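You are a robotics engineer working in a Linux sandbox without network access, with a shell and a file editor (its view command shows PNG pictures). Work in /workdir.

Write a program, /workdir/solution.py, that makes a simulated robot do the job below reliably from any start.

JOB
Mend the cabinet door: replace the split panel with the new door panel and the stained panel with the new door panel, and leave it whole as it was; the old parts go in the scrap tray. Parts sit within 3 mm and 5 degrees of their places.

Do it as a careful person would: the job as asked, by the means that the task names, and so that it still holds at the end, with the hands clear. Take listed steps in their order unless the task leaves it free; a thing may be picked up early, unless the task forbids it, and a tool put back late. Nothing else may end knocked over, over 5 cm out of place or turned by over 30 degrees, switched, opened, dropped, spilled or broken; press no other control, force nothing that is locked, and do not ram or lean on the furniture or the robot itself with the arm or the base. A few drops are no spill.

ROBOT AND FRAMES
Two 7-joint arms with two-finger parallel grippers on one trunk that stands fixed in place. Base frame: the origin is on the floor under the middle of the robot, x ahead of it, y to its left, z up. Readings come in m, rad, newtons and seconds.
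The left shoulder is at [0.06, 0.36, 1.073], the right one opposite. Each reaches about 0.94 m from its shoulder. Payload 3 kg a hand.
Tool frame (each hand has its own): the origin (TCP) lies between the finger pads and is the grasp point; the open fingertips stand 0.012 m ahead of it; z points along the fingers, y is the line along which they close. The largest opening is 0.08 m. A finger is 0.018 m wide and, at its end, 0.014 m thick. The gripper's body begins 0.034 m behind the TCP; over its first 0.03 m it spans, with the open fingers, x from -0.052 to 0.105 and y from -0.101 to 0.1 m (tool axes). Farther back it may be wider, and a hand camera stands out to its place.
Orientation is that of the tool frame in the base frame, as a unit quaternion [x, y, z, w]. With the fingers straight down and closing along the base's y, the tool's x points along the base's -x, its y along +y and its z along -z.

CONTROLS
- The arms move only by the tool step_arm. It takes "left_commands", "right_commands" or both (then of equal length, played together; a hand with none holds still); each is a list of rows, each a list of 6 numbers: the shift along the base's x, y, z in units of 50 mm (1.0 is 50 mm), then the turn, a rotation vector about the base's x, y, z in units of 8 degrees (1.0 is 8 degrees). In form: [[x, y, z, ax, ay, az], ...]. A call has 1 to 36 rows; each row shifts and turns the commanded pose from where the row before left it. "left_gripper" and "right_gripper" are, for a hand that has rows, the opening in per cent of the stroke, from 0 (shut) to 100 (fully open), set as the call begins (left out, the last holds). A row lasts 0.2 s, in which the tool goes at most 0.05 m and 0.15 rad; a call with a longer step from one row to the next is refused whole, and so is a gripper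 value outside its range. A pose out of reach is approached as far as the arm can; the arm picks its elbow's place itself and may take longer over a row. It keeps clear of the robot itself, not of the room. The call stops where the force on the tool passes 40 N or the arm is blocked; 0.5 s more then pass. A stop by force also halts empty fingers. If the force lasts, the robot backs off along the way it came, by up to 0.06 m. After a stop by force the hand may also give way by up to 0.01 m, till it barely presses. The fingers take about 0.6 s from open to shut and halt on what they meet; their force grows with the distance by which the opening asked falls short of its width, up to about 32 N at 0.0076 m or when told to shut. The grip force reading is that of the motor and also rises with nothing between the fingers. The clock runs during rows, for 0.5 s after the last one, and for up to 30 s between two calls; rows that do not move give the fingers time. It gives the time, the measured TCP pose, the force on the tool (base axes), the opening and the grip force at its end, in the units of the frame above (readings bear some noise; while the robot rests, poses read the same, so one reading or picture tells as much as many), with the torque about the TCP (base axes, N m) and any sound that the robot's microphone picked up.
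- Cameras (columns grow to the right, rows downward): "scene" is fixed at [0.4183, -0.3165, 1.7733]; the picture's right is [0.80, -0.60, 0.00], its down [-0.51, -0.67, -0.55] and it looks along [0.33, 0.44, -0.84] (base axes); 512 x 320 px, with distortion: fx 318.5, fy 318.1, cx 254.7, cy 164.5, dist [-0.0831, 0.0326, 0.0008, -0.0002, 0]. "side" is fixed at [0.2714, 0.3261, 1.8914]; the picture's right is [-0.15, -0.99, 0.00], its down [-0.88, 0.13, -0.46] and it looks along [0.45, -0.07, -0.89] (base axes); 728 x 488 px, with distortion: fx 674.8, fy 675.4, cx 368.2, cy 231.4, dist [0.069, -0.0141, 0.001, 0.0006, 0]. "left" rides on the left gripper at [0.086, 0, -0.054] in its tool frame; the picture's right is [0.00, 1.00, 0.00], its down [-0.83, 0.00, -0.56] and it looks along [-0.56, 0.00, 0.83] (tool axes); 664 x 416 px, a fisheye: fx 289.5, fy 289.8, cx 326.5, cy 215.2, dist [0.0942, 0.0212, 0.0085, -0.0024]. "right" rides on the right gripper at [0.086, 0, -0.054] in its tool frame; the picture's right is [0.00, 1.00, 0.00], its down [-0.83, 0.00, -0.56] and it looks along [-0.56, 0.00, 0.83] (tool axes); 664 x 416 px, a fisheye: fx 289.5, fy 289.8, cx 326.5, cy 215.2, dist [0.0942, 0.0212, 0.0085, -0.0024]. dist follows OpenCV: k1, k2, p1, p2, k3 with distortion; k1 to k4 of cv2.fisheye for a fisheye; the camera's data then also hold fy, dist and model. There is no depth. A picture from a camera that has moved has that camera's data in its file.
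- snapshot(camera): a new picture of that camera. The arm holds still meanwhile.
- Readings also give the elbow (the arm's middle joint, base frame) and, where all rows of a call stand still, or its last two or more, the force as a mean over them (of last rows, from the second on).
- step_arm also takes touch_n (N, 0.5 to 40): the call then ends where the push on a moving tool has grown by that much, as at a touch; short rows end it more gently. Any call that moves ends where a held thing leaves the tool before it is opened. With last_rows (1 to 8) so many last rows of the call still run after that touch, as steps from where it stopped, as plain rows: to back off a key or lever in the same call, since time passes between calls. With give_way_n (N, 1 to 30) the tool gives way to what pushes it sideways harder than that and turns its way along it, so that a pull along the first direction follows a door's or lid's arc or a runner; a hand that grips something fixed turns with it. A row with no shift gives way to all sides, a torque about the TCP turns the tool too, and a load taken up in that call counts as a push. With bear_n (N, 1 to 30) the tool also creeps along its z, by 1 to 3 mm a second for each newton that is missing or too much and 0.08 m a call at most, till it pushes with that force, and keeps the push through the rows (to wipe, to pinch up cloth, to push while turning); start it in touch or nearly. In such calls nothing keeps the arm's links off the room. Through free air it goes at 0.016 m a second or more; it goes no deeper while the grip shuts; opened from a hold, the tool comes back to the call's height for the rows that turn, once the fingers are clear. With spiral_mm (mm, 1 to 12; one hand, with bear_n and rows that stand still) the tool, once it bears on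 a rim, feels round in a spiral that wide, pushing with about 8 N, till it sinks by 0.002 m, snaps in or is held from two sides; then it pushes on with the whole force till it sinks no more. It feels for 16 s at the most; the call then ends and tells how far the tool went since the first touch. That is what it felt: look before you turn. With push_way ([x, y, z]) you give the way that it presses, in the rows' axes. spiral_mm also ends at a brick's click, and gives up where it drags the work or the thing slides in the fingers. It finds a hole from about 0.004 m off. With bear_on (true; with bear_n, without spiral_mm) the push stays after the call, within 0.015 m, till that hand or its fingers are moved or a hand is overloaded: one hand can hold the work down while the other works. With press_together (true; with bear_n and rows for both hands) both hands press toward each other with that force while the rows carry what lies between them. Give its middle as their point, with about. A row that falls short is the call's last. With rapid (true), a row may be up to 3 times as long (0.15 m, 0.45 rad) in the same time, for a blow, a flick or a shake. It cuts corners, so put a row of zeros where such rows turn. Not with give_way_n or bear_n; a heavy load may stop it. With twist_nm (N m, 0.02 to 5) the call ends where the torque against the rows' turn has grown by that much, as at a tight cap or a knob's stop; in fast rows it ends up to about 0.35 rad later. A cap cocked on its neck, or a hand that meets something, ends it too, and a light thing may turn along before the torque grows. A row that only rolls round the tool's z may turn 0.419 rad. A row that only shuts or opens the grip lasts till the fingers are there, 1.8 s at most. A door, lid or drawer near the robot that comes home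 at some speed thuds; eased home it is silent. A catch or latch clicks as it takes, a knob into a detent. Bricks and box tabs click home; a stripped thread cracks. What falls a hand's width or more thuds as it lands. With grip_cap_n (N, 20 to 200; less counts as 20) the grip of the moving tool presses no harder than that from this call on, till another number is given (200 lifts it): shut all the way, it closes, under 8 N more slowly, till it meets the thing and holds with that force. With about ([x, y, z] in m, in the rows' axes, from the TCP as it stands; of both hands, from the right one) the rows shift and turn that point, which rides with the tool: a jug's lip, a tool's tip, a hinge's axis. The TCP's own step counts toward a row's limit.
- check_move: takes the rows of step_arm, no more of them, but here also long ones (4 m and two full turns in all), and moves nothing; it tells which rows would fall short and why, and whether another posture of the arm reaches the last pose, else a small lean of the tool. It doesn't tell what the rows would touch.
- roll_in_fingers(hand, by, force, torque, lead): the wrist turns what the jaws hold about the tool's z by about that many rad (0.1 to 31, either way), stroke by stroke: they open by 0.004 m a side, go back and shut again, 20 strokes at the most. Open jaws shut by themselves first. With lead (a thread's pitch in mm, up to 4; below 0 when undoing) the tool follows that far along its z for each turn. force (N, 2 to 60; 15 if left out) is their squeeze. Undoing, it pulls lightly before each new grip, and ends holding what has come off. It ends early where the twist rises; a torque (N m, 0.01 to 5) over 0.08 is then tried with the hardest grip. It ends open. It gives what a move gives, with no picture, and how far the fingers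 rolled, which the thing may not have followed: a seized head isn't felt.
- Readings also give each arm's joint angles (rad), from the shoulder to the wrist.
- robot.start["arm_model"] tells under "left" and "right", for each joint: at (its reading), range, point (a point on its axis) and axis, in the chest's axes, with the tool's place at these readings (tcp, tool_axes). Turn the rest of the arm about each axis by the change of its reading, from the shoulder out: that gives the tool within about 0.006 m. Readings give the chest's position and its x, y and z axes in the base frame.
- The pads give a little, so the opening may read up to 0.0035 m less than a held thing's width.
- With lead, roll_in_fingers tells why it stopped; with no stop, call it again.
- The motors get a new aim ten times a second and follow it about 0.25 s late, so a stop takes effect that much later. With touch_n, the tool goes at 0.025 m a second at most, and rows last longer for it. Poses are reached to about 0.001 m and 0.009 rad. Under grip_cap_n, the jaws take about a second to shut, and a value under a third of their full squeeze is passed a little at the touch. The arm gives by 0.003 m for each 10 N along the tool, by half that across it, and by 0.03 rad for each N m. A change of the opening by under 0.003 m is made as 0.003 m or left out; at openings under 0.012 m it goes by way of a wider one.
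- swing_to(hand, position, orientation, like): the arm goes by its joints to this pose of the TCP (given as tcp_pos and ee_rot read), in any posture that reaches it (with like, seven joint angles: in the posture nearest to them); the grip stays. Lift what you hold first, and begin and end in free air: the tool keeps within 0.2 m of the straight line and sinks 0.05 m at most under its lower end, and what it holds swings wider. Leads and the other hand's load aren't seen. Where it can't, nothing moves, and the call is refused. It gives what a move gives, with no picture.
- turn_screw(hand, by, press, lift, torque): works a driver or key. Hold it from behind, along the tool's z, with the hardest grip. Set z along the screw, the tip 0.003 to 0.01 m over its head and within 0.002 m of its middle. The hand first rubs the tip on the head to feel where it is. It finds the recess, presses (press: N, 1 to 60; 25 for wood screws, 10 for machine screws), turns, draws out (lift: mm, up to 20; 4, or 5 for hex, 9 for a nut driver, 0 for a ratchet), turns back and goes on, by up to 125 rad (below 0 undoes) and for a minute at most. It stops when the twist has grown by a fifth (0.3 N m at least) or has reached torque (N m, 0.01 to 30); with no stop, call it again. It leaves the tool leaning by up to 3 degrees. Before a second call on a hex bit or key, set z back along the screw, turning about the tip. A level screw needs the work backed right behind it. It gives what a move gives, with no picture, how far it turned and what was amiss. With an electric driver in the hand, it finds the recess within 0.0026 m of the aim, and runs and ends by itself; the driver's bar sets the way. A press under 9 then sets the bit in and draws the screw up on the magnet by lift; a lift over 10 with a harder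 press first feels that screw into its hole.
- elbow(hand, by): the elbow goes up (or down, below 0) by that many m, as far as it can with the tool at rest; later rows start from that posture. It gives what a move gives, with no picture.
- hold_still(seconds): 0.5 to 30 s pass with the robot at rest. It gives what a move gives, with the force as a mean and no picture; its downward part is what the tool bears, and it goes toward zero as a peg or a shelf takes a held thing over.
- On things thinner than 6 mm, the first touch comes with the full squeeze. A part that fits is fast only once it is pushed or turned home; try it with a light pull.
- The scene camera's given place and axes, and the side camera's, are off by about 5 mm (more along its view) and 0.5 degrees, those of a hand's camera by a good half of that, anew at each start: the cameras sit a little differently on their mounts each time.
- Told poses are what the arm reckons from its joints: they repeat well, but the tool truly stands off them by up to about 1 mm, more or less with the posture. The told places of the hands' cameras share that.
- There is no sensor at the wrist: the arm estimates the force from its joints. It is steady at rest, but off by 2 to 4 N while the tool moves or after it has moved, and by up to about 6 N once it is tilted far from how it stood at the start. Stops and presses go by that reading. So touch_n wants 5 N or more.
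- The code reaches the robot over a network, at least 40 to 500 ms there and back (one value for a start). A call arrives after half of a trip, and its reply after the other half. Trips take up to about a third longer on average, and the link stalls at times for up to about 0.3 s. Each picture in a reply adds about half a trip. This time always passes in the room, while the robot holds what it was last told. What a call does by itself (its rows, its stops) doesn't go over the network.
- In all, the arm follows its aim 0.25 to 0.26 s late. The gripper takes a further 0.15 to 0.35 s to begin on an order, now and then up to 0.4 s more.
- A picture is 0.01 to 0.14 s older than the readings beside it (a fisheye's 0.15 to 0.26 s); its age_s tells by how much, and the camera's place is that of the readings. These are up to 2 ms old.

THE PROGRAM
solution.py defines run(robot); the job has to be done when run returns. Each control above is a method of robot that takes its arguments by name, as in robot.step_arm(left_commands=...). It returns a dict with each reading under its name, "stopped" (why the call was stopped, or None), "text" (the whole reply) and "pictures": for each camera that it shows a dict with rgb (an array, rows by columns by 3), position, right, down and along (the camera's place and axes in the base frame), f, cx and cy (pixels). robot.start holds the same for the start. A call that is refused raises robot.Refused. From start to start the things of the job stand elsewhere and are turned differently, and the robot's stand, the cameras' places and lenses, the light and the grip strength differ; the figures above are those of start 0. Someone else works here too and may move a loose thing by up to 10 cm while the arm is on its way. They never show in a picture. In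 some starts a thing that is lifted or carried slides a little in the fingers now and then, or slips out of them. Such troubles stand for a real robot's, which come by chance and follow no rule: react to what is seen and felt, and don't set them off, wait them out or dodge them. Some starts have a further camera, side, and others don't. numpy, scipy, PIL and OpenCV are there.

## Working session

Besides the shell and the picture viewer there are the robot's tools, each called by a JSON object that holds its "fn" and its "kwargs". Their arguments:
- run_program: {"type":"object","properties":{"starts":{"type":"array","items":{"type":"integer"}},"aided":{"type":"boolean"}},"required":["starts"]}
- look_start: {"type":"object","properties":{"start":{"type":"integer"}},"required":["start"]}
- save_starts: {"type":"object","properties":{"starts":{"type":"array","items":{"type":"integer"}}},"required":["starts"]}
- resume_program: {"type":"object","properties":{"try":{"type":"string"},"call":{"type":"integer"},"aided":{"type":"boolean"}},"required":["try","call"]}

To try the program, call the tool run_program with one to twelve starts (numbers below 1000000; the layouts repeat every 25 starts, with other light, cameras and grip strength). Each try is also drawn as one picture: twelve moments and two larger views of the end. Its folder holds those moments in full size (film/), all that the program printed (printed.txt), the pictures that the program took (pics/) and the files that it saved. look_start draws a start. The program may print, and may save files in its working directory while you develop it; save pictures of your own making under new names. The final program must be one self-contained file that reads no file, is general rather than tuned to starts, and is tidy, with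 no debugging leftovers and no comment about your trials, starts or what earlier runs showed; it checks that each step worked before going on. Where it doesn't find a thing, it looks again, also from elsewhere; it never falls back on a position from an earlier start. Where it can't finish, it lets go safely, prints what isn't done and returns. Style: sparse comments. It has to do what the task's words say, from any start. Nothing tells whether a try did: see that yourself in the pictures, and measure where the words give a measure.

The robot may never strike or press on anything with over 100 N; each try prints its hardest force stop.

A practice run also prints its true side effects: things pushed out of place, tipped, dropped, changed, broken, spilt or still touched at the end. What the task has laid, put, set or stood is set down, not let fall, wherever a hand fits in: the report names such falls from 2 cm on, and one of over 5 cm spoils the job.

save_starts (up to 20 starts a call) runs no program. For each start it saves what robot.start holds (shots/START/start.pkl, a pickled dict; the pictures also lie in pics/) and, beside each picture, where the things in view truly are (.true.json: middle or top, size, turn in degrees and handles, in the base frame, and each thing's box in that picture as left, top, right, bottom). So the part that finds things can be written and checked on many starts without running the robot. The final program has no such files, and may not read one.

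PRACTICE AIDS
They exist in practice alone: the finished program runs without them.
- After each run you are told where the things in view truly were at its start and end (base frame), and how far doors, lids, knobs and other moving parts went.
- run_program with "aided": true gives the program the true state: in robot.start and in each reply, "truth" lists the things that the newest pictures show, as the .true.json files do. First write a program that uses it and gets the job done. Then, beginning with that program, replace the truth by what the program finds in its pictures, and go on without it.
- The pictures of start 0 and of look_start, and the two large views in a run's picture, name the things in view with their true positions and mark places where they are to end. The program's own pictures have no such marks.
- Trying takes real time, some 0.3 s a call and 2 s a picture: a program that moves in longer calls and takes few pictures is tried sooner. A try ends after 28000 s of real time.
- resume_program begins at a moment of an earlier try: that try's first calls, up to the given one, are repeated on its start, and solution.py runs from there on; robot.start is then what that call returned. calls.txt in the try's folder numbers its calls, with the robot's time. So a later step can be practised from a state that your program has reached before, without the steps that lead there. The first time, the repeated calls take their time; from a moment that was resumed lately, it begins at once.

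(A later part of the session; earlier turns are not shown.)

```bash
cd /workdir && cat src/e_hand.py src/e2_fallen.py
```

```text
# ---------------------------------------------------------------- handling

FINGERTIP = 0.0142
SPARE = 0.022
PEG_GRIP = shift(-0.0125, 0, 0.003) @ DOWN


def grips_from_top(solids, width, depths, offsets, tilts, tip=0):
    """Grips on the faces of an upright part, as (tool pose, width), the deepest and straightest first."""
    def cost(choice):
        depth, offset, tilt, yaw = choice
        return -250 * depth + 50 * abs(offset) + abs(tilt - 0.1) / 15 + yaw / 400

    part = Thing(solids, turn("x", tip))
    grips = [turn("z", yaw) @ shift(0, offset, part.points()[:, 2].max() - depth) @ turn("x", tilt) @ ALONG
             for depth, offset, tilt, yaw in sorted(product(depths, offsets, tilts, (0, 180)), key=cost)]
    return [(inv(part.pose) @ grip, width) for grip in grips if room([Thing(PALM, grip)], [part]) > 0.0015]


def peg_grip(yaw, tilt):
    """A grip on a lying peg, and the width that the fingers have to span."""
    slant, tip = abs(np.sin(np.radians(yaw))), np.radians(tilt)
    x, width = (-0.0125, 0.0148) if slant < 0.1 else (-0.009, 0.023) if slant < 0.9 else (0.0005, 0.04)
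    height = FINGERTIP * np.cos(tip) + 0.009 * abs(np.sin(tip)) - PEG_REST
    return shift(x, 0, height) @ turn("z", yaw) @ turn("y", tilt) @ DOWN, width


def squared(grip):
    """What a slanting grip on a peg becomes as the shutting pads turn the peg square to them."""
    yaw, pivot = np.degrees(np.arctan2(-grip[0, 1], grip[1, 1])), shift(*grip[:3, 3])
    return pivot @ turn("z", 180 * round(yaw / 180) - yaw) @ inv(pivot) @ grip


PEG_GRIPS = [peg_grip(yaw, tilt) for tilt in (0, -30, 30, -45, 45)
             for yaw in (0, 180, 90, -90, 30, -30, 150, -150, 50, -50, 130, -130)]
EDGE_GRIPS = [(turn("z", 180) @ shift(-0.0055, offset) @ turn("z", 15) @ turn("y", -90) @ ALONG, 0.041)
              for offset in (0, -0.015, 0.015)]
RAIL_GRIPS = grips_from_top(RAIL, 0.021, (0.025, 0.018, 0.012), (0, 0.03, -0.03, 0.075, -0.075), (0, 20)) + EDGE_GRIPS
PANEL_GRIPS = grips_from_top(PANEL, 0.012, (0.027, 0.023, 0.018, 0.012),
                             (0, 0.012, -0.012, 0.02, -0.02, 0.023, -0.023), (0, 12, 20, -12))
CROSS_GRIPS = [grip for tip in (90, -90)
               for grip in grips_from_top(PANEL, 0.012, (0.025, 0.018), (0, 0.025, -0.025), (0,), tip)]


class Handler(Scene):
    """Picking parts up and putting them down."""

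    def suits(self, tool, gap, ignore=(), stretch=0.71, margin=0.001):
        return all(self.arm.reaches(T, stretch) and self.room_at(T, gap, ignore) > margin
                   for T in (tool, tool @ shift(z=-0.02), tool @ shift(z=-0.05)))

    def facings(self, part, seat, grip, width, margin=0.001, ways=(0, 180)):
        """The ways round in which a grip lets the hand take a part to its seat."""
        seat = raised(self.door @ seat, 0.04 * (width > 0.03))  # Under a rail's edge a finger needs room.
        return [T for T in turns(ways) if self.suits(seat @ T @ grip, width + SPARE, [part], margin=margin)]

    def choose(self, part, seat=None):
        """The best grip, width and opening, if any, that suit the part where it lies and at its seat."""
        if part.solids is PEG:
            if part.base is self.frame:
                return PEG_GRIP, 0.0145, 0.0145 + SPARE
            grips = PEG_GRIPS
        else:
            grips = RAIL_GRIPS if part.solids is RAIL else PANEL_GRIPS + CROSS_GRIPS
            twins = turns((0, 180), "x", (0, 180) if part.solids is PANEL else (0,))
            part.pose = max((part.pose @ twin for twin in twins),
                            key=lambda T: 4 * T[2, 2] - 2 * T[0, 2] + T[0, 0] + T[2, 0])
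        limits = (0.69, self.leeway), (0.708, self.leeway), (0.708, 0.002)
        for again, spare, way, (stretch, margin), (grip, width) in product((False, True), (SPARE, 0.008), (0, 180),
                                                                           limits, grips):
            if (again == any(grip is other for other in self.blocked)
                    and self.suits(part.pose @ grip, width + spare, [part], stretch, 0.002)
                    and (seat is None or self.facings(part, seat, grip, width, margin, [way]))):
                return grip, width, width + spare
        return None

    def take(self, part, grip, width):
        """Count a part as held if the shut fingers stand as far apart as it is wide."""
        if part.solids is PEG and self.arm.gap < 0.018:
            grip, width = squared(grip), 0.0145
        if abs(self.arm.gap - width) < 0.003:
            part.base, part.local, self.held, self.held_gap = self.arm, inv(grip), part, self.arm.gap
            self.heading.rest_on(self.arm if part is self.rail else None)
            self.blocked = []
        return self.held is part

    def grasp(self, part, seat=None):
        def plan():
            choice = self.choose(part, seat)
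            if not choice:
                raise Miss("a part lies where the fingers cannot take it")
            return choice

        def hover():
            grip, _, opening = plan()
            return part.pose @ grip @ shift(z=-0.065), opening

        arm = self.arm
        self.find(part)
        view = self.approach(part.base or part, hover)
        if (part.base is self.stand
                and share(fit([(view, part)], {part: (0.7, 5, 0.5, 0, 0.7, 0.7)}, self.things)) < 0.35):
            self.lose(part)
            raise Miss("a new panel is not in the stand")
        if part.base is self.frame and part.solids is PEG:
            self.standing_out(part, view)
        self.realign(*hover())
        grip, width, opening = plan()
        tool = part.pose @ grip
        note('grip', mm(grip @ inv(ALONG)), width, round(opening, 3))
        arm.travel(tool @ shift(z=-0.04), pace=0.01, opening=opening)
        if arm.move(tool, pace=0.004, touch_n=9) or apart(arm.pose, tool)[0] < 0.002:
            arm.grip(0)
            if self.take(part, grip, width):
                return
        if arm.gap < 0.003:
            self.lose(part)
        else:
            self.blocked.append(grip)
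        arm.grip(opening)
        arm.travel(tool @ shift(z=-0.065), pace=0.01)
        raise Miss("the fingers missed the part")

    def pick(self, part, seat=None):
        """Have a part in the hand, clear of everything."""
        if self.held is not part:
            self.grasp(part, seat)
            if not self.shove(raised(part.pose, self.clear_height(part, part.pose)), pace=0.006):
                raise Miss("a part caught as it was lifted")

    def shove(self, *goals, **options):
        """Move the held part through some poses. True if nothing stopped it."""
        done = self.arm.move(*[goal @ inv(self.held.local) for goal in goals], **options)
        self.check_grip()
        return done

    def bring(self, goal):
        local = self.held.local
        self.go(goal @ inv(local))
        if self.held.local is not local:
            self.go(goal @ inv(self.held.local))

    def let_go(self, base=None):
        self.release(self.held, base)
        self.arm.grip(self.arm.gap + SPARE)
        self.arm.travel(self.arm.aim @ shift(z=-0.06), pace=0.01)

    def resting_places(self, part):
        if part.solids is PANEL:
            return [self.stand.pose @ seat @ T for T in turns((0, 180)) for seat in STAND_SEATS]
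        if part.solids is RAIL:
            stance = shift(z=0.021) if self.arm.gap < 0.03 else shift(z=0.0105) @ turn("y", -90)
            return [self.bench @ shift(-0.123, y) @ T @ stance
                    for T in turns((0, 180)) for y in (0, -0.03, 0.03, -0.06, 0.06, -0.09, 0.09)]
        side = SIDES[self.pegs.index(part)]
        spots = [(-0.097, 0.225), (-0.115, 0.225), (-0.097, 0.26),
                 *product((-0.08, -0.122), (0.16, 0.12, 0.08, 0.05, 0.2))]
        places = [self.bench @ shift(x, side * y, PEG_REST) for x, y in spots]
        return sorted(places,
                      key=lambda place: -min(self.room_at(place @ PEG_GRIPS[0][0] @ shift(z=-0.008), 0.037), 0.0095))

    def set_down(self):
        """Put the held part on the first of its resting places that is free."""
        part, arm = self.held, self.arm

        def tool_at(place):
            tool = place @ inv(part.local)
            return raised(tool, max(0, self.bench[2, 3] + FINGERTIP - tool[2, 3]))

        for place in self.resting_places(part):
            if (self.room_for(part, place) < (0.0005 if part.solids is PANEL else 0.004)
                    or not self.suits(tool_at(place), arm.gap + SPARE)):
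                continue
            above = raised(place, max(self.clear_height(part, place), 0.035))
            self.bring(above)
            if part.solids is not PANEL:
                self.gauge([self.look()])
            tool = tool_at(place)
            if arm.move(above @ inv(part.local), raised(tool, 0.01), pace=0.005, touch_n=8):
                arm.move(tool, pace=0.002, touch_n=7)
            self.check_grip()
            if arm.pose[2, 3] > tool[2, 3] + 0.004:
                self.shove(above, pace=0.005)
                continue
            self.let_go()
            part.pose = place
            score = self.match(part, [self.look()])
            note('match set', round(score, 2), mm(inv(place) @ part.pose))
            if score < 0.5:
                self.hunt(part)
            return
        raise Trouble("there is no free place to put a part down")

    def standing_out(self, peg, view):
        """How far a peg in the door stands out of its seat."""
        seat = PEG_SEATS[self.pegs.index(peg)]
        score = best_fit(peg, self.berths(peg),
                         lambda: share(fit([(view, peg)], {peg: (3, 0, 0, 0, 0, 0)}, self.things)))
        note('peg out', round(score, 2), mm(inv(seat) @ peg.local)[0])
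        if score < 0.3:
            self.lose(peg)
            raise Miss("a peg is not in its hole")
        return seat[0, 3] - peg.local[0, 3]

    def stand_down(self):
        """Put down whatever is held, and take the hand away."""
        arm = self.arm
        with suppress(Trouble):
            if self.held:
                self.set_down()
        with suppress(Trouble):
            if self.held:
                arm.move(raised(arm.aim, self.bench[2, 3] - arm.aim[2, 3]), pace=0.004, touch_n=6)
                self.let_go()
            arm.travel(raised(arm.aim, max(0, 1.08 - arm.aim[2, 3])), pace=0.02)


# ---------------------------------------------------------------- parts that have fallen flat

BRINK_GRIPS = grips_from_top(PANEL, 0.012, (0.022, 0.017, 0.012), (0, 0.012, -0.012), (0, 15, -15))
PRESSES = [turn("z", yaw) @ shift(near, 0, height) @ turn("y", tilt) @ DOWN
           for tilt, near, height in ((0, 0, 0.0105), (20, 0.008, 0.013), (32, 0.018, 0.0137))
           for yaw in range(0, 360, 20)]


class Retriever(Handler):
    """Getting hold of parts that have fallen flat."""

    def half(self, part):
        return PANEL_HALF if part.solids is PANEL else RAIL_HALF

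    def stance(self, part):
        """The opening of the fingers as they press on a part."""
        return 0.04 if part.solids is PANEL else 0.012

    def inland(self, pose):
        """How far a pose lies behind the bench's front edge."""
        return carry(inv(self.bench), pose[:3, 3])[0] - BENCH_EDGE

    def footprint(self, pose):
        """Axes on the bench under a lying part, with x along the part's z."""
        pose = pose @ turn("z", 180 * (pose[2, 0] > 0)) @ turn("y", -90)
        return raised(level(pose), self.bench[2, 3] - pose[2, 3])

    def flattened(self, part, pose):
        return self.footprint(pose) @ shift(z=self.half(part)[0]) @ turn("y", 90)

    def free(self, arm, part, tool, gap, margin):
        """Whether a hand can work at a pose close to the bench."""
        bodies = (arm.body(raised(tool, z), gap) for z in (0, 0.05, 0.1))
        return (arm.reaches(tool, 0.712 - margin) and arm.reaches(raised(tool, 0.05), 0.712 - margin)
                and all(room(body, self.without(part)) > margin and room_among(body, self.clutter) > margin
                        for body in bodies))

    def brink_grips(self, arm, panel, pose, margin):
        """The grips of a level hand on a lying panel that overhangs the bench's front edge."""
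        others = self.without(panel) + [Thing(BENCH, self.bench)]
        for (grip, _), twin in product(BRINK_GRIPS, turns([0], "x", (0, 180))) if self.inland(pose) < 0.03 else []:
            tool = self.flattened(panel, pose) @ twin @ grip
            across, _, ahead = carry(inv(tool), arm.shoulder)
            # The wrist bends this far only when the hand is turned towards its camera's side.
            if (tool[0, 2] > 0.75 and 18 < np.degrees(np.arctan2(across, -ahead)) < 70 and arm.reaches(tool)
                    and room(arm.body(tool, 0.034), others) > margin):
                yield inv(pose) @ tool

    def takeable(self, arm, part, pose, margin):
        if part.solids is PANEL:
            return any(True for _ in self.brink_grips(arm, part, pose, 1.5 * margin - 0.002))
        return any(self.free(arm, part, self.flattened(part, pose) @ turn("z", 180) @ grip, width + SPARE, margin)
                   and self.facings(part, RAIL_SEAT, grip, width) for grip, width in EDGE_GRIPS)

    def pressing(self, part, pose, press):
        """The tool pose with the fingertips on the middle of a lying part."""
        top = pose[2, 3] + 1 / max(abs(pose[2, :3]) / self.half(part))
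        return raised(self.footprint(pose), top - self.bench[2, 3]) @ press

    def way_out(self, part, arms):
        """An arm, and the shortest way over the bench to where the part lies flat and that arm can take it."""
        start, pivot, flat = part.pose, shift(*part.pose[:3, 3]), self.lies_flat(part)
        twists, limit = ((-1, 0, 1), 0.016) if part.solids is PANEL else ((0,), 0.025)
        queue, ways = [(2 * k, (k, 0, 0, 0), None, -1) for k in range(len(arms))], {None: []}
        while queue:
            cost, node, parent, least = heappop(queue)
            if node in ways:
                continue
            arm, (k, x, y, twist) = arms[node[0]], node
            pose = shift(0.01 * x, 0.015 * y) @ pivot @ turn("z", 15 * twist) @ inv(pivot) @ start
            over = max(0, min(limit, self.inland(start)) - self.inland(pose))
            pose = shift(over) @ pose
            gap = min(self.room_for(part, pose), room_among([Thing(part.solids, pose)], self.clutter))
            if (gap < least or over > 0.009
                    or parent and (np.linalg.norm(self.beyond - pose[:3, 3], axis=1) < 0.025).any()):
                continue
            ways[node] = ways[parent] + [pose]
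            if not any(self.free(arm, part, self.pressing(part, pose, press), self.stance(part), 0.004)
                       for press in PRESSES):
                continue
            if parent and (self.takeable(arm, part, pose, 0.007) if flat
                           else self.room_for(part, self.flattened(part, pose)) > 0.006):
                return arm, ways[node]
            for dx, dy, turned in product((-1, 0, 1), (-1, 0, 1), twists):
                if abs(twist + turned) < 7:
                    length = np.linalg.norm((dx, dy, turned)) + 0.8 * dx + (gap < 0.002) * (5 + 20 * abs(turned))
                    onward = k, x + dx, y + dy, twist + turned
                    heappush(queue, (cost + length, onward, node, min(0.004, gap - 0.0005)))
        raise Trouble("a fallen part is out of reach")

    def lies_flat(self, part):
        return abs(part.pose[2, 0]) > 0.99 and part.pose[2, 3] < self.bench[2, 3] + self.half(part)[0] + 0.005

    def drag(self, part, arm, way):
        """Press on a lying part and slide it as far along its way as one hold allows."""
        def stretch(press):
            return list(takewhile(lambda tool: self.free(arm, part, tool, self.stance(part), 0.004),
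                                  (self.pressing(part, pose, press) for pose in way)))

        press = max(PRESSES, key=lambda press: len(stretch(press)))
        path = stretch(press)
        note('locate drag', arm.name, len(way), len(path), mm(inv(DOWN) @ press), mm(self.footprint(way[0])), mm(self.footprint(way[len(path) - 1])))
        self.work_with(arm)
        self.go(raised(path[0], 0.05), self.stance(part))
        if self.match(part, [self.look()]) < 0.45:
            return self.hunt(part)
        first = self.pressing(part, part.pose, press)
        if apart(first, path[0])[0] > 0.015:
            return
        arm.travel(raised(first, 0.015), pace=0.01)
        arm.move(raised(first, -0.006), pace=0.002, touch_n=7)
        before, under = self.flattened(part, part.pose), inv(arm.pose)
        arm.move(*[raised(tool, arm.aim[2, 3] - tool[2, 3]) for tool in 3 * [first] + path[1:]],
                 pace=0.006, wait=1, bear_n=10, push_way=[0, 0, -1])
        after, arm.aim = self.flattened(part, arm.pose @ under @ before), arm.pose
        arm.travel(raised(arm.aim, 0.05), pace=0.01)
        view = self.look()
        lagging = [blend(after, before, lag) for lag in (0, 0.15, 0.3, 0.6)]
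        guesses = lagging + [shift(*after[:3, 3] - T[:3, 3]) @ T for T in lagging[1:]]
        if best_fit(part, guesses, lambda: self.match(part, [view], (8, 8, 2, 3, 3, 8)), 0.75) < 0.58:
            self.hunt(part)

    def take_at_brink(self, panel, arm):
        grip = next(self.brink_grips(arm, panel, panel.pose, 0.002))
        tool = raised(panel.pose @ grip, 0.001)
        note('locate brink', arm.name, round(1000 * self.inland(panel.pose)), mm(tool), mm(grip))
        self.work_with(arm)
        self.go(tool @ shift(z=-0.045), 0.034)
        if arm.move(tool, pace=0.003, touch_n=8) or apart(arm.pose, tool)[0] < 0.005:
            arm.grip(0)
            if self.take(panel, grip, 0.012):
                self.shove(raised(panel.pose, 0.11), pace=0.008)
                return
        self.lose(panel)
        arm.grip(0.034)
        arm.travel(tool @ shift(z=-0.045), pace=0.005)
        raise Miss("a lying panel did not come up")

    def hooks(self, panel):
        """The ways to tip a leaning panel up with one finger: the tool poses, and the grip that ends them."""
        for under, twist, yaw, offset in product((6.5, 4.5), turns([0], "x", (0, 90)), (0, 180), (0, 0.015, -0.015)):
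            top = (abs(twist[:3, :3]) @ PANEL_HALF)[2]
            twin = max((twist @ T for T in turns((0, 180), "x", (0, 180))),
                       key=lambda T: (panel.pose @ T)[2, [0, 2]].sum())
            foot, grip = panel.pose @ twin @ shift(z=-top), turn("z", yaw) @ shift(0, offset, top - 0.025) @ ALONG
            rise = np.degrees(np.arctan2(foot[2, 0], foot[2, 2])) - 27
            last = foot @ turn("y", rise) @ shift(z=top) @ grip
            ledge = carry(last, [0, 0.02 * np.sign(-grip[0, 1]), PAD_Z[0]])
            path = [shift(*carry(foot @ turn("y", angle), [-0.003, grip[1, 3], 2 * top - 0.007]) - ledge) @ last
                    for angle in np.linspace(-under, rise, 5)]
            if (5 < rise < 52 and abs(foot[2, 1]) < 0.3
                    and self.suits(path[0], 0.04, stretch=0.7) and self.suits(last, 0.04, [panel])):
                yield path + [path[-1] @ shift(z=0.0135), last], twin @ grip

    def hook(self, panel):
        def plan():
            for found in self.hooks(panel):
                return found
            raise Miss("there is no room to tip a panel up")

        arm = self.arm
        self.approach(panel, lambda: (plan()[0][0] @ shift(z=-0.06), 0.04))
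        path, grip = plan()
        note('locate hook', mm(path[0]))
        arm.travel(path[0] @ shift(z=-0.035), pace=0.01)
        if arm.move(*path[:-1], pace=0.003, touch_n=10):
            arm.move(path[-1], pace=0.005, opening=0, wait=4)
            if self.take(panel, grip, 0.012):
                self.shove(raised(panel.pose, 0.03), pace=0.006)
                return
        arm.grip(0.04)
        arm.travel(arm.aim @ shift(z=-0.06), pace=0.01)
        raise Miss("a leaning panel did not come up")

    def crosswise(self):
        """Whether the held panel is held by a long edge."""
        return abs(self.held.local[2, 1]) > 0.8

    def swings(self, panel, seat):
        """Tool poses that stand a panel on its long edge, and then go round to its short edge."""
        spots = [self.bench @ shift(BENCH_EDGE + 0.075, y) @ turn("z", yaw)
                 for y in np.arange(0.44, -0.3, -0.03) for yaw in (0, 180)]
        for spot, (grip, width), twin in product(spots, PANEL_GRIPS, turns((0, 180), "x", (0, 180))):
            held = inv(panel.local @ twin)
            pose = spot @ shift(z=PANEL_HALF[1]) @ turn("z", 90) @ turn("x", -90 * np.sign(held[1, 2]))
            first, last = pose @ held, pose @ grip
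            corner = shift(*last[:3, 3] - first[:3, 3]) @ first
            if (held[0, 1] * grip[0, 1] > 0 and last[2, 3] - pose[2, 3] > 0.019 and grip[2, 3] > 0.031
                    and last[0, 2] > 0.7 and last[2, 2] < 0.01
                    and self.room_for(panel, pose) > 0.02 and self.facings(panel, seat, grip, width, 0.003)
                    and all(self.suits(T, 0.022, stretch=0.7, margin=0.004)
                            for T in (first, blend(corner, last, 0.5), last))):
                yield first, corner, last, grip

    def turn_upright(self, panel, seat):
        for first, corner, last, grip in self.swings(panel, seat):
            note('locate swing', mm(first), mm(last), mm(grip @ inv(ALONG)))
            self.go(raised(first, 0.02))
            self.arm.move(raised(first, -0.008), pace=0.002, touch_n=6)
            self.check_grip()
            self.arm.grip(0.02)
            self.arm.move(corner, pace=0.005)
            self.arm.travel(last)
            self.arm.grip(0)
            panel.local, self.held_gap = inv(grip), self.arm.gap
            self.shove(raised(panel.pose, 0.04), pace=0.006)
            return
        raise Trouble("there is no free place to turn a panel round")

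    def find_groove(self, rail):
        """Tell a lying rail's lower edge by the notches beside its tenons."""
        vote = 0
        for end in SIDES:
            hovers = [self.footprint(rail.pose) @ shift(0, end * 0.13, z) @ T @ DOWN
                      for z in (0.08, 0.14, 0.22) for T in turns((0, 180))]
            for tool in [T for T in hovers if self.suits(T, 0.08, margin=0.01)][:1]:
                self.go(tool, 0.08)
                view = self.look()
                self.match(rail, [view])
                red = 2 * view.map("red")[1::3, 1::3] - 1
                for sign, twin in zip(SIDES, turns([0], "x", (0, 180))):
                    shown = view.backdrop(self.without(rail) + [Thing(RAIL, rail.pose @ twin)])[1] == "red"
                    vote += sign * np.sum(red * shown[:red.shape[0], :red.shape[1]])
                note('locate groove', round(vote, 1))
        rail.pose = rail.pose @ turn("x", 180 * (vote < 0))

    def retrieve(self, part, seat):
        """Bring a fallen panel or rail to where it can be gripped."""
        arms = [self.cell.left] + [self.cell.right] * (part in self.panels)
        for _ in range(8):
            if self.lies_flat(part):
                part.pose = self.flattened(part, part.pose)
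            if part.solids is RAIL and abs(part.pose[2, 2]) < 0.7:
                self.find_groove(part)
            elif part.solids is RAIL:
                part.pose = part.pose @ turn("x", 180 * (part.pose[2, 2] < 0))
            if part.solids is PANEL and any(self.hooks(part)):
                return self.hook(part)
            if part.solids is PANEL and self.lies_flat(part):
                for arm in arms:
                    if self.takeable(arm, part, part.pose, 0.003):
                        return self.take_at_brink(part, arm)
            elif self.choose(part, seat):
                return
            if part in self.panels and self.rail.base is not self.frame:
                raise Trouble("a fallen panel has to wait till the rail is off the bench")
            self.drag(part, *self.way_out(part, arms))

    def pick(self, part, seat=None):
        self.find(part)
        if part.base is None and part.solids is not PEG:
            self.retrieve(part, seat)
        super().pick(part, seat)
        if part in self.spares and self.crosswise():
            self.turn_upright(part, seat)
```

```bash
cd /workdir && cat src/d_scene.py
```

```text
# ---------------------------------------------------------------- the bench as seen

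ALONG = turn("z", -90) @ DOWN
MOUNT_SPREAD = (3, 3, 4, 0.4, 0.4, 0.4)


def share(tally):
    matched, seen = np.sum(tally, 0)
    return matched / (seen + 10)


def best_fit(thing, poses, fitter, enough=1.0):
    """Fit a thing from each of some poses, and leave it where the fit scored best. Gives that score."""
    best = 0, thing.pose
    for tried, thing.pose in enumerate(poses, 1):
        best = max(best, (fitter(), thing.pose), key=lambda found: found[0])
        if best[0] > enough - 0.002 * tried:
            break
    score, thing.pose = best
    return score


class Scene:
    """What stands on the bench, kept up to date from pictures, and the moves among it."""

    def __init__(self, robot):
        self.cell = Cell(robot)
        self.arm, self.eye = self.cell.left, self.cell.right
        self.door = np.eye(4)
        self.frame = Thing(FRAME, np.eye(4))
        self.rail = Thing(RAIL, RAIL_SEAT, self.frame)
        self.pegs = [Thing(PEG, seat, self.frame) for seat in PEG_SEATS]
        self.panels = [Thing(PANEL, seat, self.frame) for seat in PANEL_SEATS]
        self.jig = Thing(JIG, np.eye(4), self.frame)
        self.things = [self.frame, self.jig, self.rail, *self.pegs, *self.panels]
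        self.tray, self.stand = Thing(TRAY, np.eye(4)), Thing(STAND, np.eye(4))
        self.spares = [Thing(PANEL, seat, self.stand) for seat in STAND_SEATS]
        self.heading = Thing([], np.eye(4))  # Turns as the rail does, whose two ends look alike.
        self.held, self.held_gap, self.blocked, self.leeway, self.blemishes = None, 0, [], 0.004, {}
        self.clutter = self.beyond = np.zeros((0, 3))

    @property
    def bench(self):
        return level(self.door) @ shift(z=TABLE_Z)

    def without(self, *things):
        return [t for t in self.things if t not in things]

    # Moving

    def room_at(self, tool, gap, ignore=()):
        """The gap between the scene and the hand at a pose."""
        return room(self.arm.body(tool, gap), self.without(self.held, *ignore) + [Thing(BENCH, self.bench)])

    def room_for(self, part, pose):
        return room([Thing(part.solids, pose)], self.without(part))

    def clear_height(self, part, pose, margin=0.02):
        """How far a part has to rise from a pose to be clear of everything."""
        return next((z for z in np.arange(margin, 0.25, 0.005) if self.room_for(part, raised(pose, z)) > margin), 0.25)

    def porch(self, *ends):
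        """A low pose close to the door, for a load on its way between the door's top and the bench in front."""
        part, (low, high) = self.held, sorted(ends, key=lambda T: T[2, 3])
        (x, y, _), (over, _, _) = (carry(inv(self.bench) @ T, part.local[:3, 3]) for T in (low, high))
        if x > -0.06 or abs(y) > 0.2 or abs(over) > 0.02 or apart(low, high)[1] > 60:
            return []
        way = (shift(*-0.035 * self.bench[:3, 0]) @ raised(high, -z)
               for z in np.arange(0, high[2, 3] - low[2, 3], 0.01))
        return list(takewhile(lambda T: self.room_at(T, self.arm.gap) > 0.016
                              and self.room_for(part, raised(T, -0.02) @ part.local) > 0.011, way))[-1:]

    def go(self, goal, opening=None):
        """Take the hand and its load to a goal, by the lowest way that is clear."""
        for pose in self.porch(self.arm.aim, goal) if self.held else []:
            self.go(pose)
        arm, start = self.arm, self.arm.aim

        def spare(tool):
            hand = self.room_at(tool, max(arm.gap, opening or 0))
            return min(hand, self.room_for(self.held, tool @ self.held.local) - 0.01) if self.held else hand

        def clear(first, last):
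            poses = arm.route(first, [last])
            between = (blend(a, b, k) for a, b in zip(poses, poses[1:])
                       for k in np.linspace(0, 1, int(np.dot(apart(a, b), (70, 0.15))) + 2))
            return all(spare(T) > min([0.015] + [gap - 0.002 + 0.2 * apart(T, end)[0] for gap, end in ends])
                       for T in between)

        path, ends = [goal], [(spare(T), T) for T in (start, goal)]
        if not clear(start, goal):
            for z in np.arange(max(start[2, 3], goal[2, 3]), max(start[2, 3], goal[2, 3], 1.12) + 0.001, 0.015):
                path = [raised(start, z - start[2, 3]), raised(goal, z - goal[2, 3]), goal]
                if clear(*path[:2]):
                    break
            if any(self.room_at(blend(path[1], goal, k), opening or arm.gap) < -0.002 for k in np.linspace(0, 1, 12)):
                raise Miss("the hand has no clear way down")
        outwards = self.held and goal[0, 3] < start[0, 3] - 0.02  # A load goes gently towards the bench's edge.
        arrived = arm.travel(*path, opening=opening, pace=0.015 if outwards else 0.04)
        if not arrived:
            arm.back_off()
        self.check_grip()
        if not arrived:
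            raise Miss("the arm did not get where it was sent")

    def realign(self, goal, opening=None):
        """Go to a goal unless the hand is about there."""
        distance, angle = apart(self.arm.aim, goal)
        if distance > 0.012 or angle > 10:
            self.go(goal, opening)

    def work_with(self, arm):
        if arm is not self.arm:
            self.go(self.arm.park, 0.08)
            self.arm, self.eye = arm, self.arm

    def check_grip(self):
        part = self.held
        if part and self.arm.gap < 0.003:
            self.lose(part)
            raise Miss("a part slipped out of the fingers")
        if part and part.solids is PANEL and self.arm.gap < 0.008 < self.held_gap:
            part.local = shift(z=0.025) @ part.local  # It has slid till it hangs by its thin rim.
            self.held_gap = self.arm.gap

    def release(self, part, base=None):
        part.rest_on(base)
        self.heading.rest_on(None)
        self.held = None

    def lose(self, part):
        self.release(part)
        self.things = self.without(part)

    # Seeing

    def door_pairs(self, views):
        return [(v, t) for v in views for t in [self.frame] + [self.rail] * (self.rail.base is self.frame)]

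    def look(self):
        """A picture from the working hand, with the door's pose refreshed from it."""
        view = self.arm.look()
        self.frame.pose = self.door
        fit(self.door_pairs([view]), {self.frame: (0.8, 0.8, 0.4, 0, 0.1, 0.1)}, self.things, (4, 3, 2))
        return view

    def look_at_front(self, y=0.0, distance=0.12):
        self.go(self.door @ shift(-distance, y, 0.16) @ turn("y", -30) @ DOWN, 0.08)
        return self.look()

    def find_door(self):
        spots = mesh((0.55, 0.91, 25), (-0.1, 0.65, 51), (0.78, 0.9, 9))
        for x, y, yaw in (0.55, 0.3, 0), (0.45, 0.15, 0), (0.45, 0.45, 0), (0.5, 0.3, -25):
            if self.arm.swing(shift(x, y, 1.08) @ turn("z", yaw) @ DOWN):
                view = self.arm.look()
                for self.frame.pose in search([view], [], DOOR_PATTERN, spots, turns(range(-30, 31, 10)),
                                              (15, 15, 15, 0, 0, 10)):
                    tally = fit(self.door_pairs([view]), {self.frame: (15, 15, 15, 0, 0, 3)},
                                self.things, (16, 12, 8, 5, 3, 2))
                    if share(tally) > 0.55:
                        return view
        raise Trouble("the door was not found")

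    def calibrate(self):
        """Fit the door and the cameras' mounts to views from several sides."""
        arm, eye = self.arm, self.eye
        eye.swing(eye.park)
        views = [self.find_door()]
        for place in (shift(-0.12, 0, 0.16) @ turn("y", -30) @ DOWN, shift(-0.05, -0.08, 0.17) @ turn("z", 70) @ DOWN,
                      shift(0, 0, 0.17) @ ALONG, shift(-0.05, 0.08, 0.17) @ turn("z", -70) @ DOWN, None):
            pairs = self.door_pairs(views) + [(views[0], finger) for finger in views[0].hands[:2]]
            tally = fit(pairs, {self.frame: (8, 8, 8, 0, 0, 2), arm.mount: MOUNT_SPREAD},
                        self.things, (14, 10, 6, 4, 3, 2))
            self.door = self.frame.pose
            if place is not None:
                self.go(self.door @ place)
                views.append(arm.look())
        note('calib', round(share(tally), 2))
        if share(tally) < 0.6:
            raise Miss("the door does not look as it should")
        views.append(eye.look())
        fit([(views[-1], t) for t in [self.frame, self.rail] + views[-1].hands[:2]], {eye.mount: MOUNT_SPREAD},
            self.things, (16, 12, 8, 5, 3, 2))
        return views

    def riders(self, thing):
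        return [thing] + [t for t in self.spares if t.base is thing]

    def match(self, thing, views, spread=(8, 8, 0.5, 0, 0, 6)):
        """Fit a thing from where it is thought to be (spread in base axes); how well its outline bears that out."""
        base, foot, riders = thing.base, Thing([], shift(*thing.pose[:3, 3])), self.riders(thing)
        thing.rest_on(foot)
        tally = fit([(v, t) for v in views for t in riders], {foot: spread},
                    self.without(*riders) + riders, (12, 8, 5, 3, 2, 2))
        thing.rest_on(base)
        return share(tally)

    def berths(self, part):
        """Poses that a dropped part may have fallen into, where its colour alone does not give it away."""
        door = self.frame.pose
        if part.solids is PEG:
            return [door @ PEG_SEATS[self.pegs.index(part)] @ shift(-out) for out in (0, 0.005, 0.01, 0.015)]
        if part.solids is RAIL:
            return [raised(door @ RAIL_SEAT, z) for z in (0, 0.02, 0.04)]
        poses = [raised(door @ seat, z) for seat, z in product(PANEL_SEATS, (0, 0.05, 0.1))]
        poses += [self.stand.pose @ seat @ shift(y=y) for seat, y in product(STAND_SEATS, (-0.015, 0, 0.015))]
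        return [pose for pose in poses
                if room([Thing(PANEL, pose)], [t for t in self.without(part) if t.solids is PANEL]) > 0]

    def recognise(self, panel, views):
        """How well the views show an old panel's own blemish where the panel is thought to be."""
        return max(resemblance(blemish(view, panel), self.blemishes[panel]) for view in views)

    def within_tray(self, panel):
        return (panel is not self.held
                and (abs(carry(inv(self.tray.pose), panel.pose[:3, 3])) < (0.06, 0.08, 0.04)).all())

    def locate(self, thing, views):
        """Search the views for a thing. False leaves its pose as it was."""
        before, others = thing.pose, self.without(*self.riders(thing))
        pattern, rotations, spread, twists = next(how for solids, *how in SEARCHES if solids is thing.solids)
        step, floor, tumbles = spread[0] / 1000, self.bench[2, 3], spread[2] > 0
        spots = lattice(np.arange(0.52, 0.94, step), np.arange(-0.25, 0.85, step),
                        floor + (np.arange(0.006, 0.21, step) if tumbles else 0))
        if thing.solids is PEG:
            drops = cast(np.array([0, 0, 1000]), unit(spots - [0, 0, 1000]),
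                         [t for t in others if t.solids in (JIG, TRAY, STAND)])[0]
            spots[:, 2] = np.maximum(floor, 1000 - drops) + PEG_REST
        if thing.solids is PANEL:
            spots = spots[(spots[:, 2] < floor + 0.065) | (gaps(others, spots) < 0.05)]
        bench = Thing(BENCH, self.bench)
        guesses = [pose @ twist for pose in search(views, others + [bench], pattern, spots, rotations, spread, floor)
                   for twist in twists]
        guesses += self.berths(thing) if thing not in (self.tray, self.stand) else []

        def fitter():
            score = self.match(thing, views, (8, 8, 8, 8, 8, 8) if tumbles else (8, 8, 0.5, 0, 0, 6))
            if thing in self.panels and self.recognise(thing, views) < 0.88:
                score *= 0 if self.within_tray(thing) else 0.82
            mistaken = any(apart(t.pose, thing.pose)[0] < 0.01 for t in others if t.solids is thing.solids)
            return 0 if mistaken or tumbles and room([thing], [self.jig, bench]) < -0.005 else score

        score = best_fit(thing, guesses, fitter)
        note('locate', thing.solids[0].colour, len(views), round(score, 2), mm(thing.pose))
        found = score > (0.66 if tumbles else 0.55)
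        if not found:
            thing.pose = before
        return found

    def hunt(self, thing):
        """Look for a thing from one place after another, beginning where it was last seen."""
        last = np.clip(carry(inv(self.bench), thing.pose[:3, 3])[1], -0.25, 0.3)
        self.things, views = self.without(*self.riders(thing)), []
        for x, y, yaw in [(-0.1, last, 0), (-0.08, last - 0.1, 70), (-0.05, last + 0.05, -80), (0.05, 0.8 * last, -90),
                          (-0.1, 0.28, 0), (0.03, 0.3, -90), (-0.1, 0, 0), (0.03, -0.12, -90), (-0.1, -0.28, 0)]:
            self.go(self.bench @ shift(x, y, 0.3) @ turn("z", yaw) @ DOWN, None if self.held else 0.08)
            views.append(self.look())
            if (len(views) > 2 or thing.solids not in (RAIL, PANEL)) and self.locate(thing, views):
                self.things += self.riders(thing)
                return self.map_clutter(views)
        raise Trouble("a part is nowhere to be seen")

    def map_clutter(self, views):
        """Note where the bench ends, and where something unknown stands on it."""
        ahead, across = np.arange(BENCH_EDGE + 0.02, 0.4, 0.015), np.arange(-0.8, 0.8, 0.015)
        spots = carry(self.bench, lattice(ahead, across, 0)).reshape(len(ahead), len(across), 3)
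        exposed, bare = np.zeros((2, *spots.shape[:2]), bool)
        for view in views:
            pixels = view.project(spots)
            u, v = np.moveaxis(np.clip(pixels.round(), 0, view.size - 1).astype(int), -1, 0)
            exposed |= view.covers(pixels) & np.isinf(minimum_filter(view.backdrop(self.things)[0], 7)[v // 3, u // 3])
            bare |= view.covers(pixels) & (view.map("bench")[v, u] > 0.3)
        beyond = bare.sum(0) < 0.25 * exposed.sum(0)
        self.beyond = spots[:, beyond].reshape(-1, 3)
        self.clutter = np.concatenate([spots[exposed & ~bare & ~beyond] + [0, 0, z] for z in (0.006, 0.04, 0.08)])

    def find(self, thing):
        if thing not in self.things:
            self.hunt(thing)

    def approach(self, thing, hover):
        """Go to the pose and opening that hover() gives, till a picture from there confirms the thing."""
        for _ in range(4):
            before = thing.pose
            self.go(*hover())
            view = self.look()
            score = 1 if thing is self.frame else self.match(thing, [view])
            distance, angle = apart(before, thing.pose)
            note('match', thing.solids[0].colour, round(score, 2), round(distance * 1000, 1), round(angle, 1))
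            if score < 0.58:
                self.hunt(thing)
            elif distance < 0.008 and angle < 9:
                self.realign(*hover())
                return view
        raise Miss("a part does not stay where it was seen")

    def survey(self, attempt):
        """Find the door, the stand and the tray."""
        self.things = self.without(self.tray, *self.riders(self.stand))
        views = self.calibrate()
        self.go(self.bench @ shift(-0.05, 0.29, 0.29) @ DOWN)
        above_stand = self.look()
        for thing, seen_in, side in ((self.stand, [views[0], above_stand], 0.3),
                                     (self.tray, [views[0], views[3], views[-1]], -0.35)):
            thing.pose = self.bench @ shift(y=side)
            if self.locate(thing, seen_in):
                self.things += self.riders(thing)
            self.find(thing)

    def gauge(self, views):
        """Measure how the held part sits in the fingers; how well the last view bears that out."""
        part, start, tool = self.held, self.held.pose, self.arm.pose
        if part.solids is PEG:
            spread, guesses = (3, 0.4, 3, 0, 6, 0.7), lattice(0, (0, 0.003), (0, -12, 12))
        else:
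            pinched = abs(part.local[1, :3]) > 0.7
            spread = np.r_[np.where(pinched, 0.3, 6), np.where(pinched, 5, 0.4)]
            guesses = lattice(np.linspace(-0.056, 0.056, 9), (0, 0.01, -0.01, 0.02), (0, -8, 8, -20, 20, -35, 35))
        poses = [tool @ shift(aside, 0, out) @ turn("y", tip) @ inv(tool) @ start
                 for aside, out, tip in sorted(guesses, key=lambda g: np.dot(abs(g), (1, 0.5, 0.001)))]
        pairs, reaches = [(view, part) for view in views], (7, 5, 3, 2, 2)
        score = best_fit(part, poses, lambda: share(fit(pairs, {part: spread}, self.things, reaches)[-1:]), 0.75)
        note('gauge', round(score, 2), mm(inv(start) @ part.pose))
        if score < 0.4:
            part.pose = start
        return score >= 0.4

    def inspect(self, attempt):
        """Measure the held part against the door, with the other hand's camera in front. True if it was made out."""
        _, along, height = carry(inv(self.door), self.held.pose[:3, 3])
        y, yaw = (-0.28, 50) if on_its_side(self.arm.pose) else (-0.12 if along > -0.05 else along - 0.17, 25)
        place = shift(-0.18, y - 0.03 * (attempt % 2), height + 0.115) @ turn("z", yaw) @ turn("y", -35) @ DOWN
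        self.eye.travel(level(self.door) @ place)
        views = [self.look(), self.eye.look()]
        self.eye.travel(self.eye.park)
        self.arm.update()
        self.check_grip()
        self.arm.pose = views[0].tool
        fit([(views[1], t) for t in [self.frame] + views[1].hands[:2]],
            {self.eye.mount: (1.5, 1.5, 1.5, 0.3, 0.3, 0.3)}, self.things)
        return self.gauge(views)
```

```bash
cd /workdir && cat src/c_arm.py src/z_cfg.py src/z_drop.py src/dbg.py mk.sh
```

```text
# ---------------------------------------------------------------- arms

UNTWISTED = [0, -0.3, 0, 2.3, 0, 1.1, 0]


def on_its_side(tool):
    return abs(tool[2, 1]) > 0.9


def hanging(tool):
    """The pose from which a hand comes on to its side by a plain pitch, which bends the wrist the right way."""
    return shift(*tool[:3, 3]) @ turn("y", 90 * on_its_side(tool)) @ shift(*-tool[:3, 3]) @ tool


class Arm:
    def __init__(self, cell, name, side):
        self.cell, self.name, self.side = cell, name, side
        self.update()
        self.aim = self.pose
        self.mount, self.gain = Thing([], np.eye(4)), None
        self.shoulder = np.array([0.06, side * 0.36, 1.073])
        self.limit = -0.3 if side > 0 else -0.05  # Farther across, it would meet the other arm.
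        self.park = shift(0.36, side * 0.26, 1.12) @ turn("z", -side * 20) @ turn("y", -20) @ DOWN

    def update(self):
        position, quaternion, gap, force = (np.array(self.cell.reply[f"{self.name}_{key}"], float)
                                            for key in ("tcp_pos", "ee_rot", "finger_gap", "contact_force"))
        self.pose, self.gap, self.force = shift(*position), float(gap), force
        self.pose[:3, :3] = Rotation.from_quat(quaternion).as_matrix()

    def posture(self, tool):
        """How far the wrist is from the shoulder, and the last joint's angle, at a tool pose."""
        x, y, z = carry(inv(hanging(tool)), self.shoulder)
        return np.hypot(np.hypot(x, y) - 0.088, z + 0.207), (self.side * np.degrees(np.arctan2(y, x)) + 225) % 360 - 225

    def body(self, tool, gap):
        """The hand and the wrist at a tool pose."""
        wrist = tool @ shift(z=-0.207) @ turn("z", self.side * self.posture(tool)[1]) @ turn("x", 180)
        return hand_things(tool, gap) + [Thing(WRIST, wrist)]

    def reaches(self, tool, stretch=0.7):
        distance, angle = self.posture(tool)
        return (distance < stretch and -195 < angle < 108 and hanging(tool)[2, 2] < 0.1
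                and self.side * tool[1, 3] > self.limit)

    def route(self, start, goals):
        """The poses from start on, with long turns split so that the wrist keeps off its stop."""
        poses = [start]
        for goal in goals:
            last = poses[-1]
            swing = self.side * (self.posture(goal)[1] - self.posture(last)[1])
            pitched = on_its_side(last) != on_its_side(goal)
            if pitched and on_its_side(last):
                poses.append(hanging(last))
            if abs(swing) > 120:
                poses.append(blend(hanging(last) @ turn("z", -swing / 2), hanging(goal) @ turn("z", swing / 2), 0.5))
            if pitched and on_its_side(goal):
                poses.append(hanging(goal))
            poses.append(goal)
        return poses

    def rows(self, start, goal, pace):
        way = goal[:3, 3] - start[:3, 3]
        spin = Rotation.from_matrix(goal[:3, :3] @ start[:3, :3].T).as_rotvec()
        need = max(np.linalg.norm(way) / pace, np.linalg.norm(spin) / 0.13, 1e-6)
        shares = np.ones(int(np.ceil(need - 1e-9)))
        if pace > 0.01 and need > 1.5:
            shares = np.r_[0.4, np.ones(int(np.ceil(need - 0.6))), 0.4]
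        return np.outer(shares / shares.sum(), np.r_[way / 0.05, np.degrees(spin) / 8])

    def move(self, *goals, pace=0.04, opening=None, wait=0, **options):
        """Go through the goals at pace m a row. True if nothing stopped the arm."""
        poses = self.route(self.aim, goals)
        rows = np.concatenate([self.rows(a, b, pace) for a, b in zip(poses, poses[1:])] + [np.zeros((wait, 6))])
        if opening is not None:
            options[f"{self.name}_gripper"] = float(np.clip(opening / 0.08 * 100, 0, 100))
        for part in np.array_split(rows, (len(rows) + 35) // 36):
            reply = self.cell.call("step_arm", **{f"{self.name}_commands": part.tolist()}, **options)
            self.update()
            if reply["stopped"]:
                self.aim = self.pose
                return False
        self.aim = poses[-1]
        return True

    def travel(self, *goals, **options):
        """A move through free air. True if it arrived."""
        for _ in range(3):
            if not self.move(*goals, wait=1, **options):
                return False
            distance, angle = apart(self.pose, self.aim)
            if np.linalg.norm(self.force) > 12:
                return False
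            if distance < 0.0015 and angle < 0.6:
                self.aim = blend(self.aim, self.pose, 0.5)
                return True
            self.aim, goals = self.pose, goals[-1:]
        return distance < 0.004 and angle < 2

    def swing(self, goal):
        """Go to a goal high over the bench by the joints, so that the arm arrives untwisted."""
        with suppress(Trouble):
            self.cell.call("swing_to", hand=self.name, position=goal[:3, 3].tolist(), like=UNTWISTED,
                           orientation=Rotation.from_matrix(goal[:3, :3]).as_quat().tolist())
            self.update()
            self.aim = self.pose
        return self.travel(goal, opening=0.08)

    def back_off(self):
        """Leave a place where the arm was held up, and unbend a wrist that has gone over backwards."""
        backwards = self.cell.reply[f"{self.name}_joint angles"][5] < -0.5
        self.move(raised(self.aim, 0.03), pace=0.01)
        if backwards:
            ahead = shift(0.55, self.shoulder[1], 1.04)
            facing = shift(*-self.pose[:3, 3]) @ level(self.pose @ DOWN) @ DOWN
            for goal in (shift(0.54 - self.pose[0, 3], 0, 0.03) @ self.pose,
                         ahead @ turn("y", -45) @ facing, ahead @ facing):
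                self.aim = self.pose
                self.move(goal, pace=0.02)

    def heard(self, sound):
        return any(sound in line for line in self.cell.reply["text"].splitlines() if line.startswith("heard"))

    def grip(self, opening):
        self.move(opening=opening, wait=4)
        return self.gap

    def look(self):
        picture = self.cell.call("snapshot", camera=self.name)["pictures"][self.name]
        other = self.cell.right if self is self.cell.left else self.cell.left
        view = View(picture, self.mount, self.gap, hand_things(other.pose, other.gap), self.gain)
        self.pose = view.tool
        if self.gain is None:
            self.gain = view.gain
        return view


class Cell:
    def __init__(self, robot):
        self.robot, self.reply = robot, robot.start
        self.left, self.right = Arm(self, "left", 1), Arm(self, "right", -1)

    def call(self, control, **arguments):
        try:
            self.reply = {**self.reply, **getattr(self.robot, control)(**arguments)}
        except self.robot.Refused as refusal:
            raise Trouble(f"the robot refused a call ({refusal})")
        return self.reply

DROP_SEED, DROP_STOP = 13, False
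DROP_WHAT = [("lift the rail off", 0.08, 0.24), ("lift the rail off", 0.08, 0.24), ("scrap the split panel", 0.17, 0.34), ("scrap the stained panel", 0.15, 0.3)]


# ---- development only: let a part fall somewhere on its way, and end after that step
class _Done(BaseException): pass
def run(robot):
    J = Job(robot)
    rng = np.random.default_rng(int(np.asarray(robot.start['pictures']['left']['rgb'], int).sum()) % 100000 + DROP_SEED)
    what = DROP_WHAT[rng.integers(len(DROP_WHAT))]
    name, lo, hi = what
    S = dict(left=rng.uniform(lo, hi), done=False, step=None)
    call = Cell.call
    def dropping(self, control, **a):
        rows = a.get('left_commands')
        if S['done'] or rows is None or not J.held or S['step'] != name: return call(self, control, **a)
        d = np.cumsum(np.linalg.norm(np.array(rows)[:, :3], axis=1) * 0.05)
        if d[-1] < S['left']:
            S['left'] -= d[-1]; return call(self, control, **a)
        k = int(np.searchsorted(d, S['left'])); S['done'] = True
        if k: call(self, control, left_commands=rows[:k])
        rest = (rows[k:k + 3] + [[0] * 6] * 3)[:4]
        r = call(self, control, left_commands=rest, left_gripper=(J.held_gap + 0.008) / 0.08 * 100)
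        r = call(self, control, left_commands=[[0] * 6] * 4, left_gripper=0)
        note('DROP', name, r['left_tcp_pos'], r['left_finger_gap'])
        r['stopped'] = 'lost'
        return r
    Cell.call = dropping
    steps = J.steps
    def wrapped():
        out = []
        for n, f, *a in steps():
            if S['step'] is None and DROP_STOP and out and out[-1][0] == name: break
            out.append((n, f, *a))
        names = {(f.__name__, *map(id, a)): n for n, f, *a in out}
        persist = J.persist
        def p(f, *a):
            S['step'] = names.get((f.__name__, *map(id, a))); return persist(f, *a)
        J.persist = p
        return out
    J.steps = wrapped
    J.mend()


# ---- development only
import pickle as _pk, sys as _sys, os as _os
_LOG = []
def note(*a):
    with open('log.txt', 'a') as f: print(*a, file=f)

_call = Cell.call
def _dbg_call(self, control, **a):
    r = _call(self, control, **a)
    fr = _sys._getframe(1); names = []
    while fr and len(names) < 6:
        n = fr.f_code.co_name
        if n not in ('call', 'run', '<listcomp>'): names.append('%s:%d' % (n, fr.f_lineno) if len(names) else n)
        if n == 'run': break
        fr = fr.f_back
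    e = dict(r); e['where'] = names; e['control'] = control; e['args'] = a
    e['mounts'] = (self.left.mount.pose.copy(), self.right.mount.pose.copy())
    with open('log.pkl', 'ab') as f: _pk.dump(e, f)
    _LOG.append(1)
    if control != 'snapshot':
        h = 'right' if 'right_commands' in a or a.get('hand') == 'right' else 'left'
        extra = [l[:110] for l in r['text'].split('\n') if not l.startswith(('left', 'right', 'chest', 'clock', 'stops so'))]
        note('#%d %.0fs' % (len(_LOG), r['clock']), '<'.join(names[1:4]), h[0], r[h + '_tcp_pos'], 'F', r[h + '_contact_force'], 'g', r[h + '_finger_gap'], *extra)
    return r
Cell.call = _dbg_call
np.set_printoptions(suppress=True, linewidth=200)
def mm(T):
    s = six_of(T); return np.r_[s[:3] * 1000, np.degrees(s[3:])].round(1)
./build.sh a_geom.py b_vision.py c_arm.py dbg.py d_scene.py e_hand.py e2_fallen.py f_job.py "$@"
```

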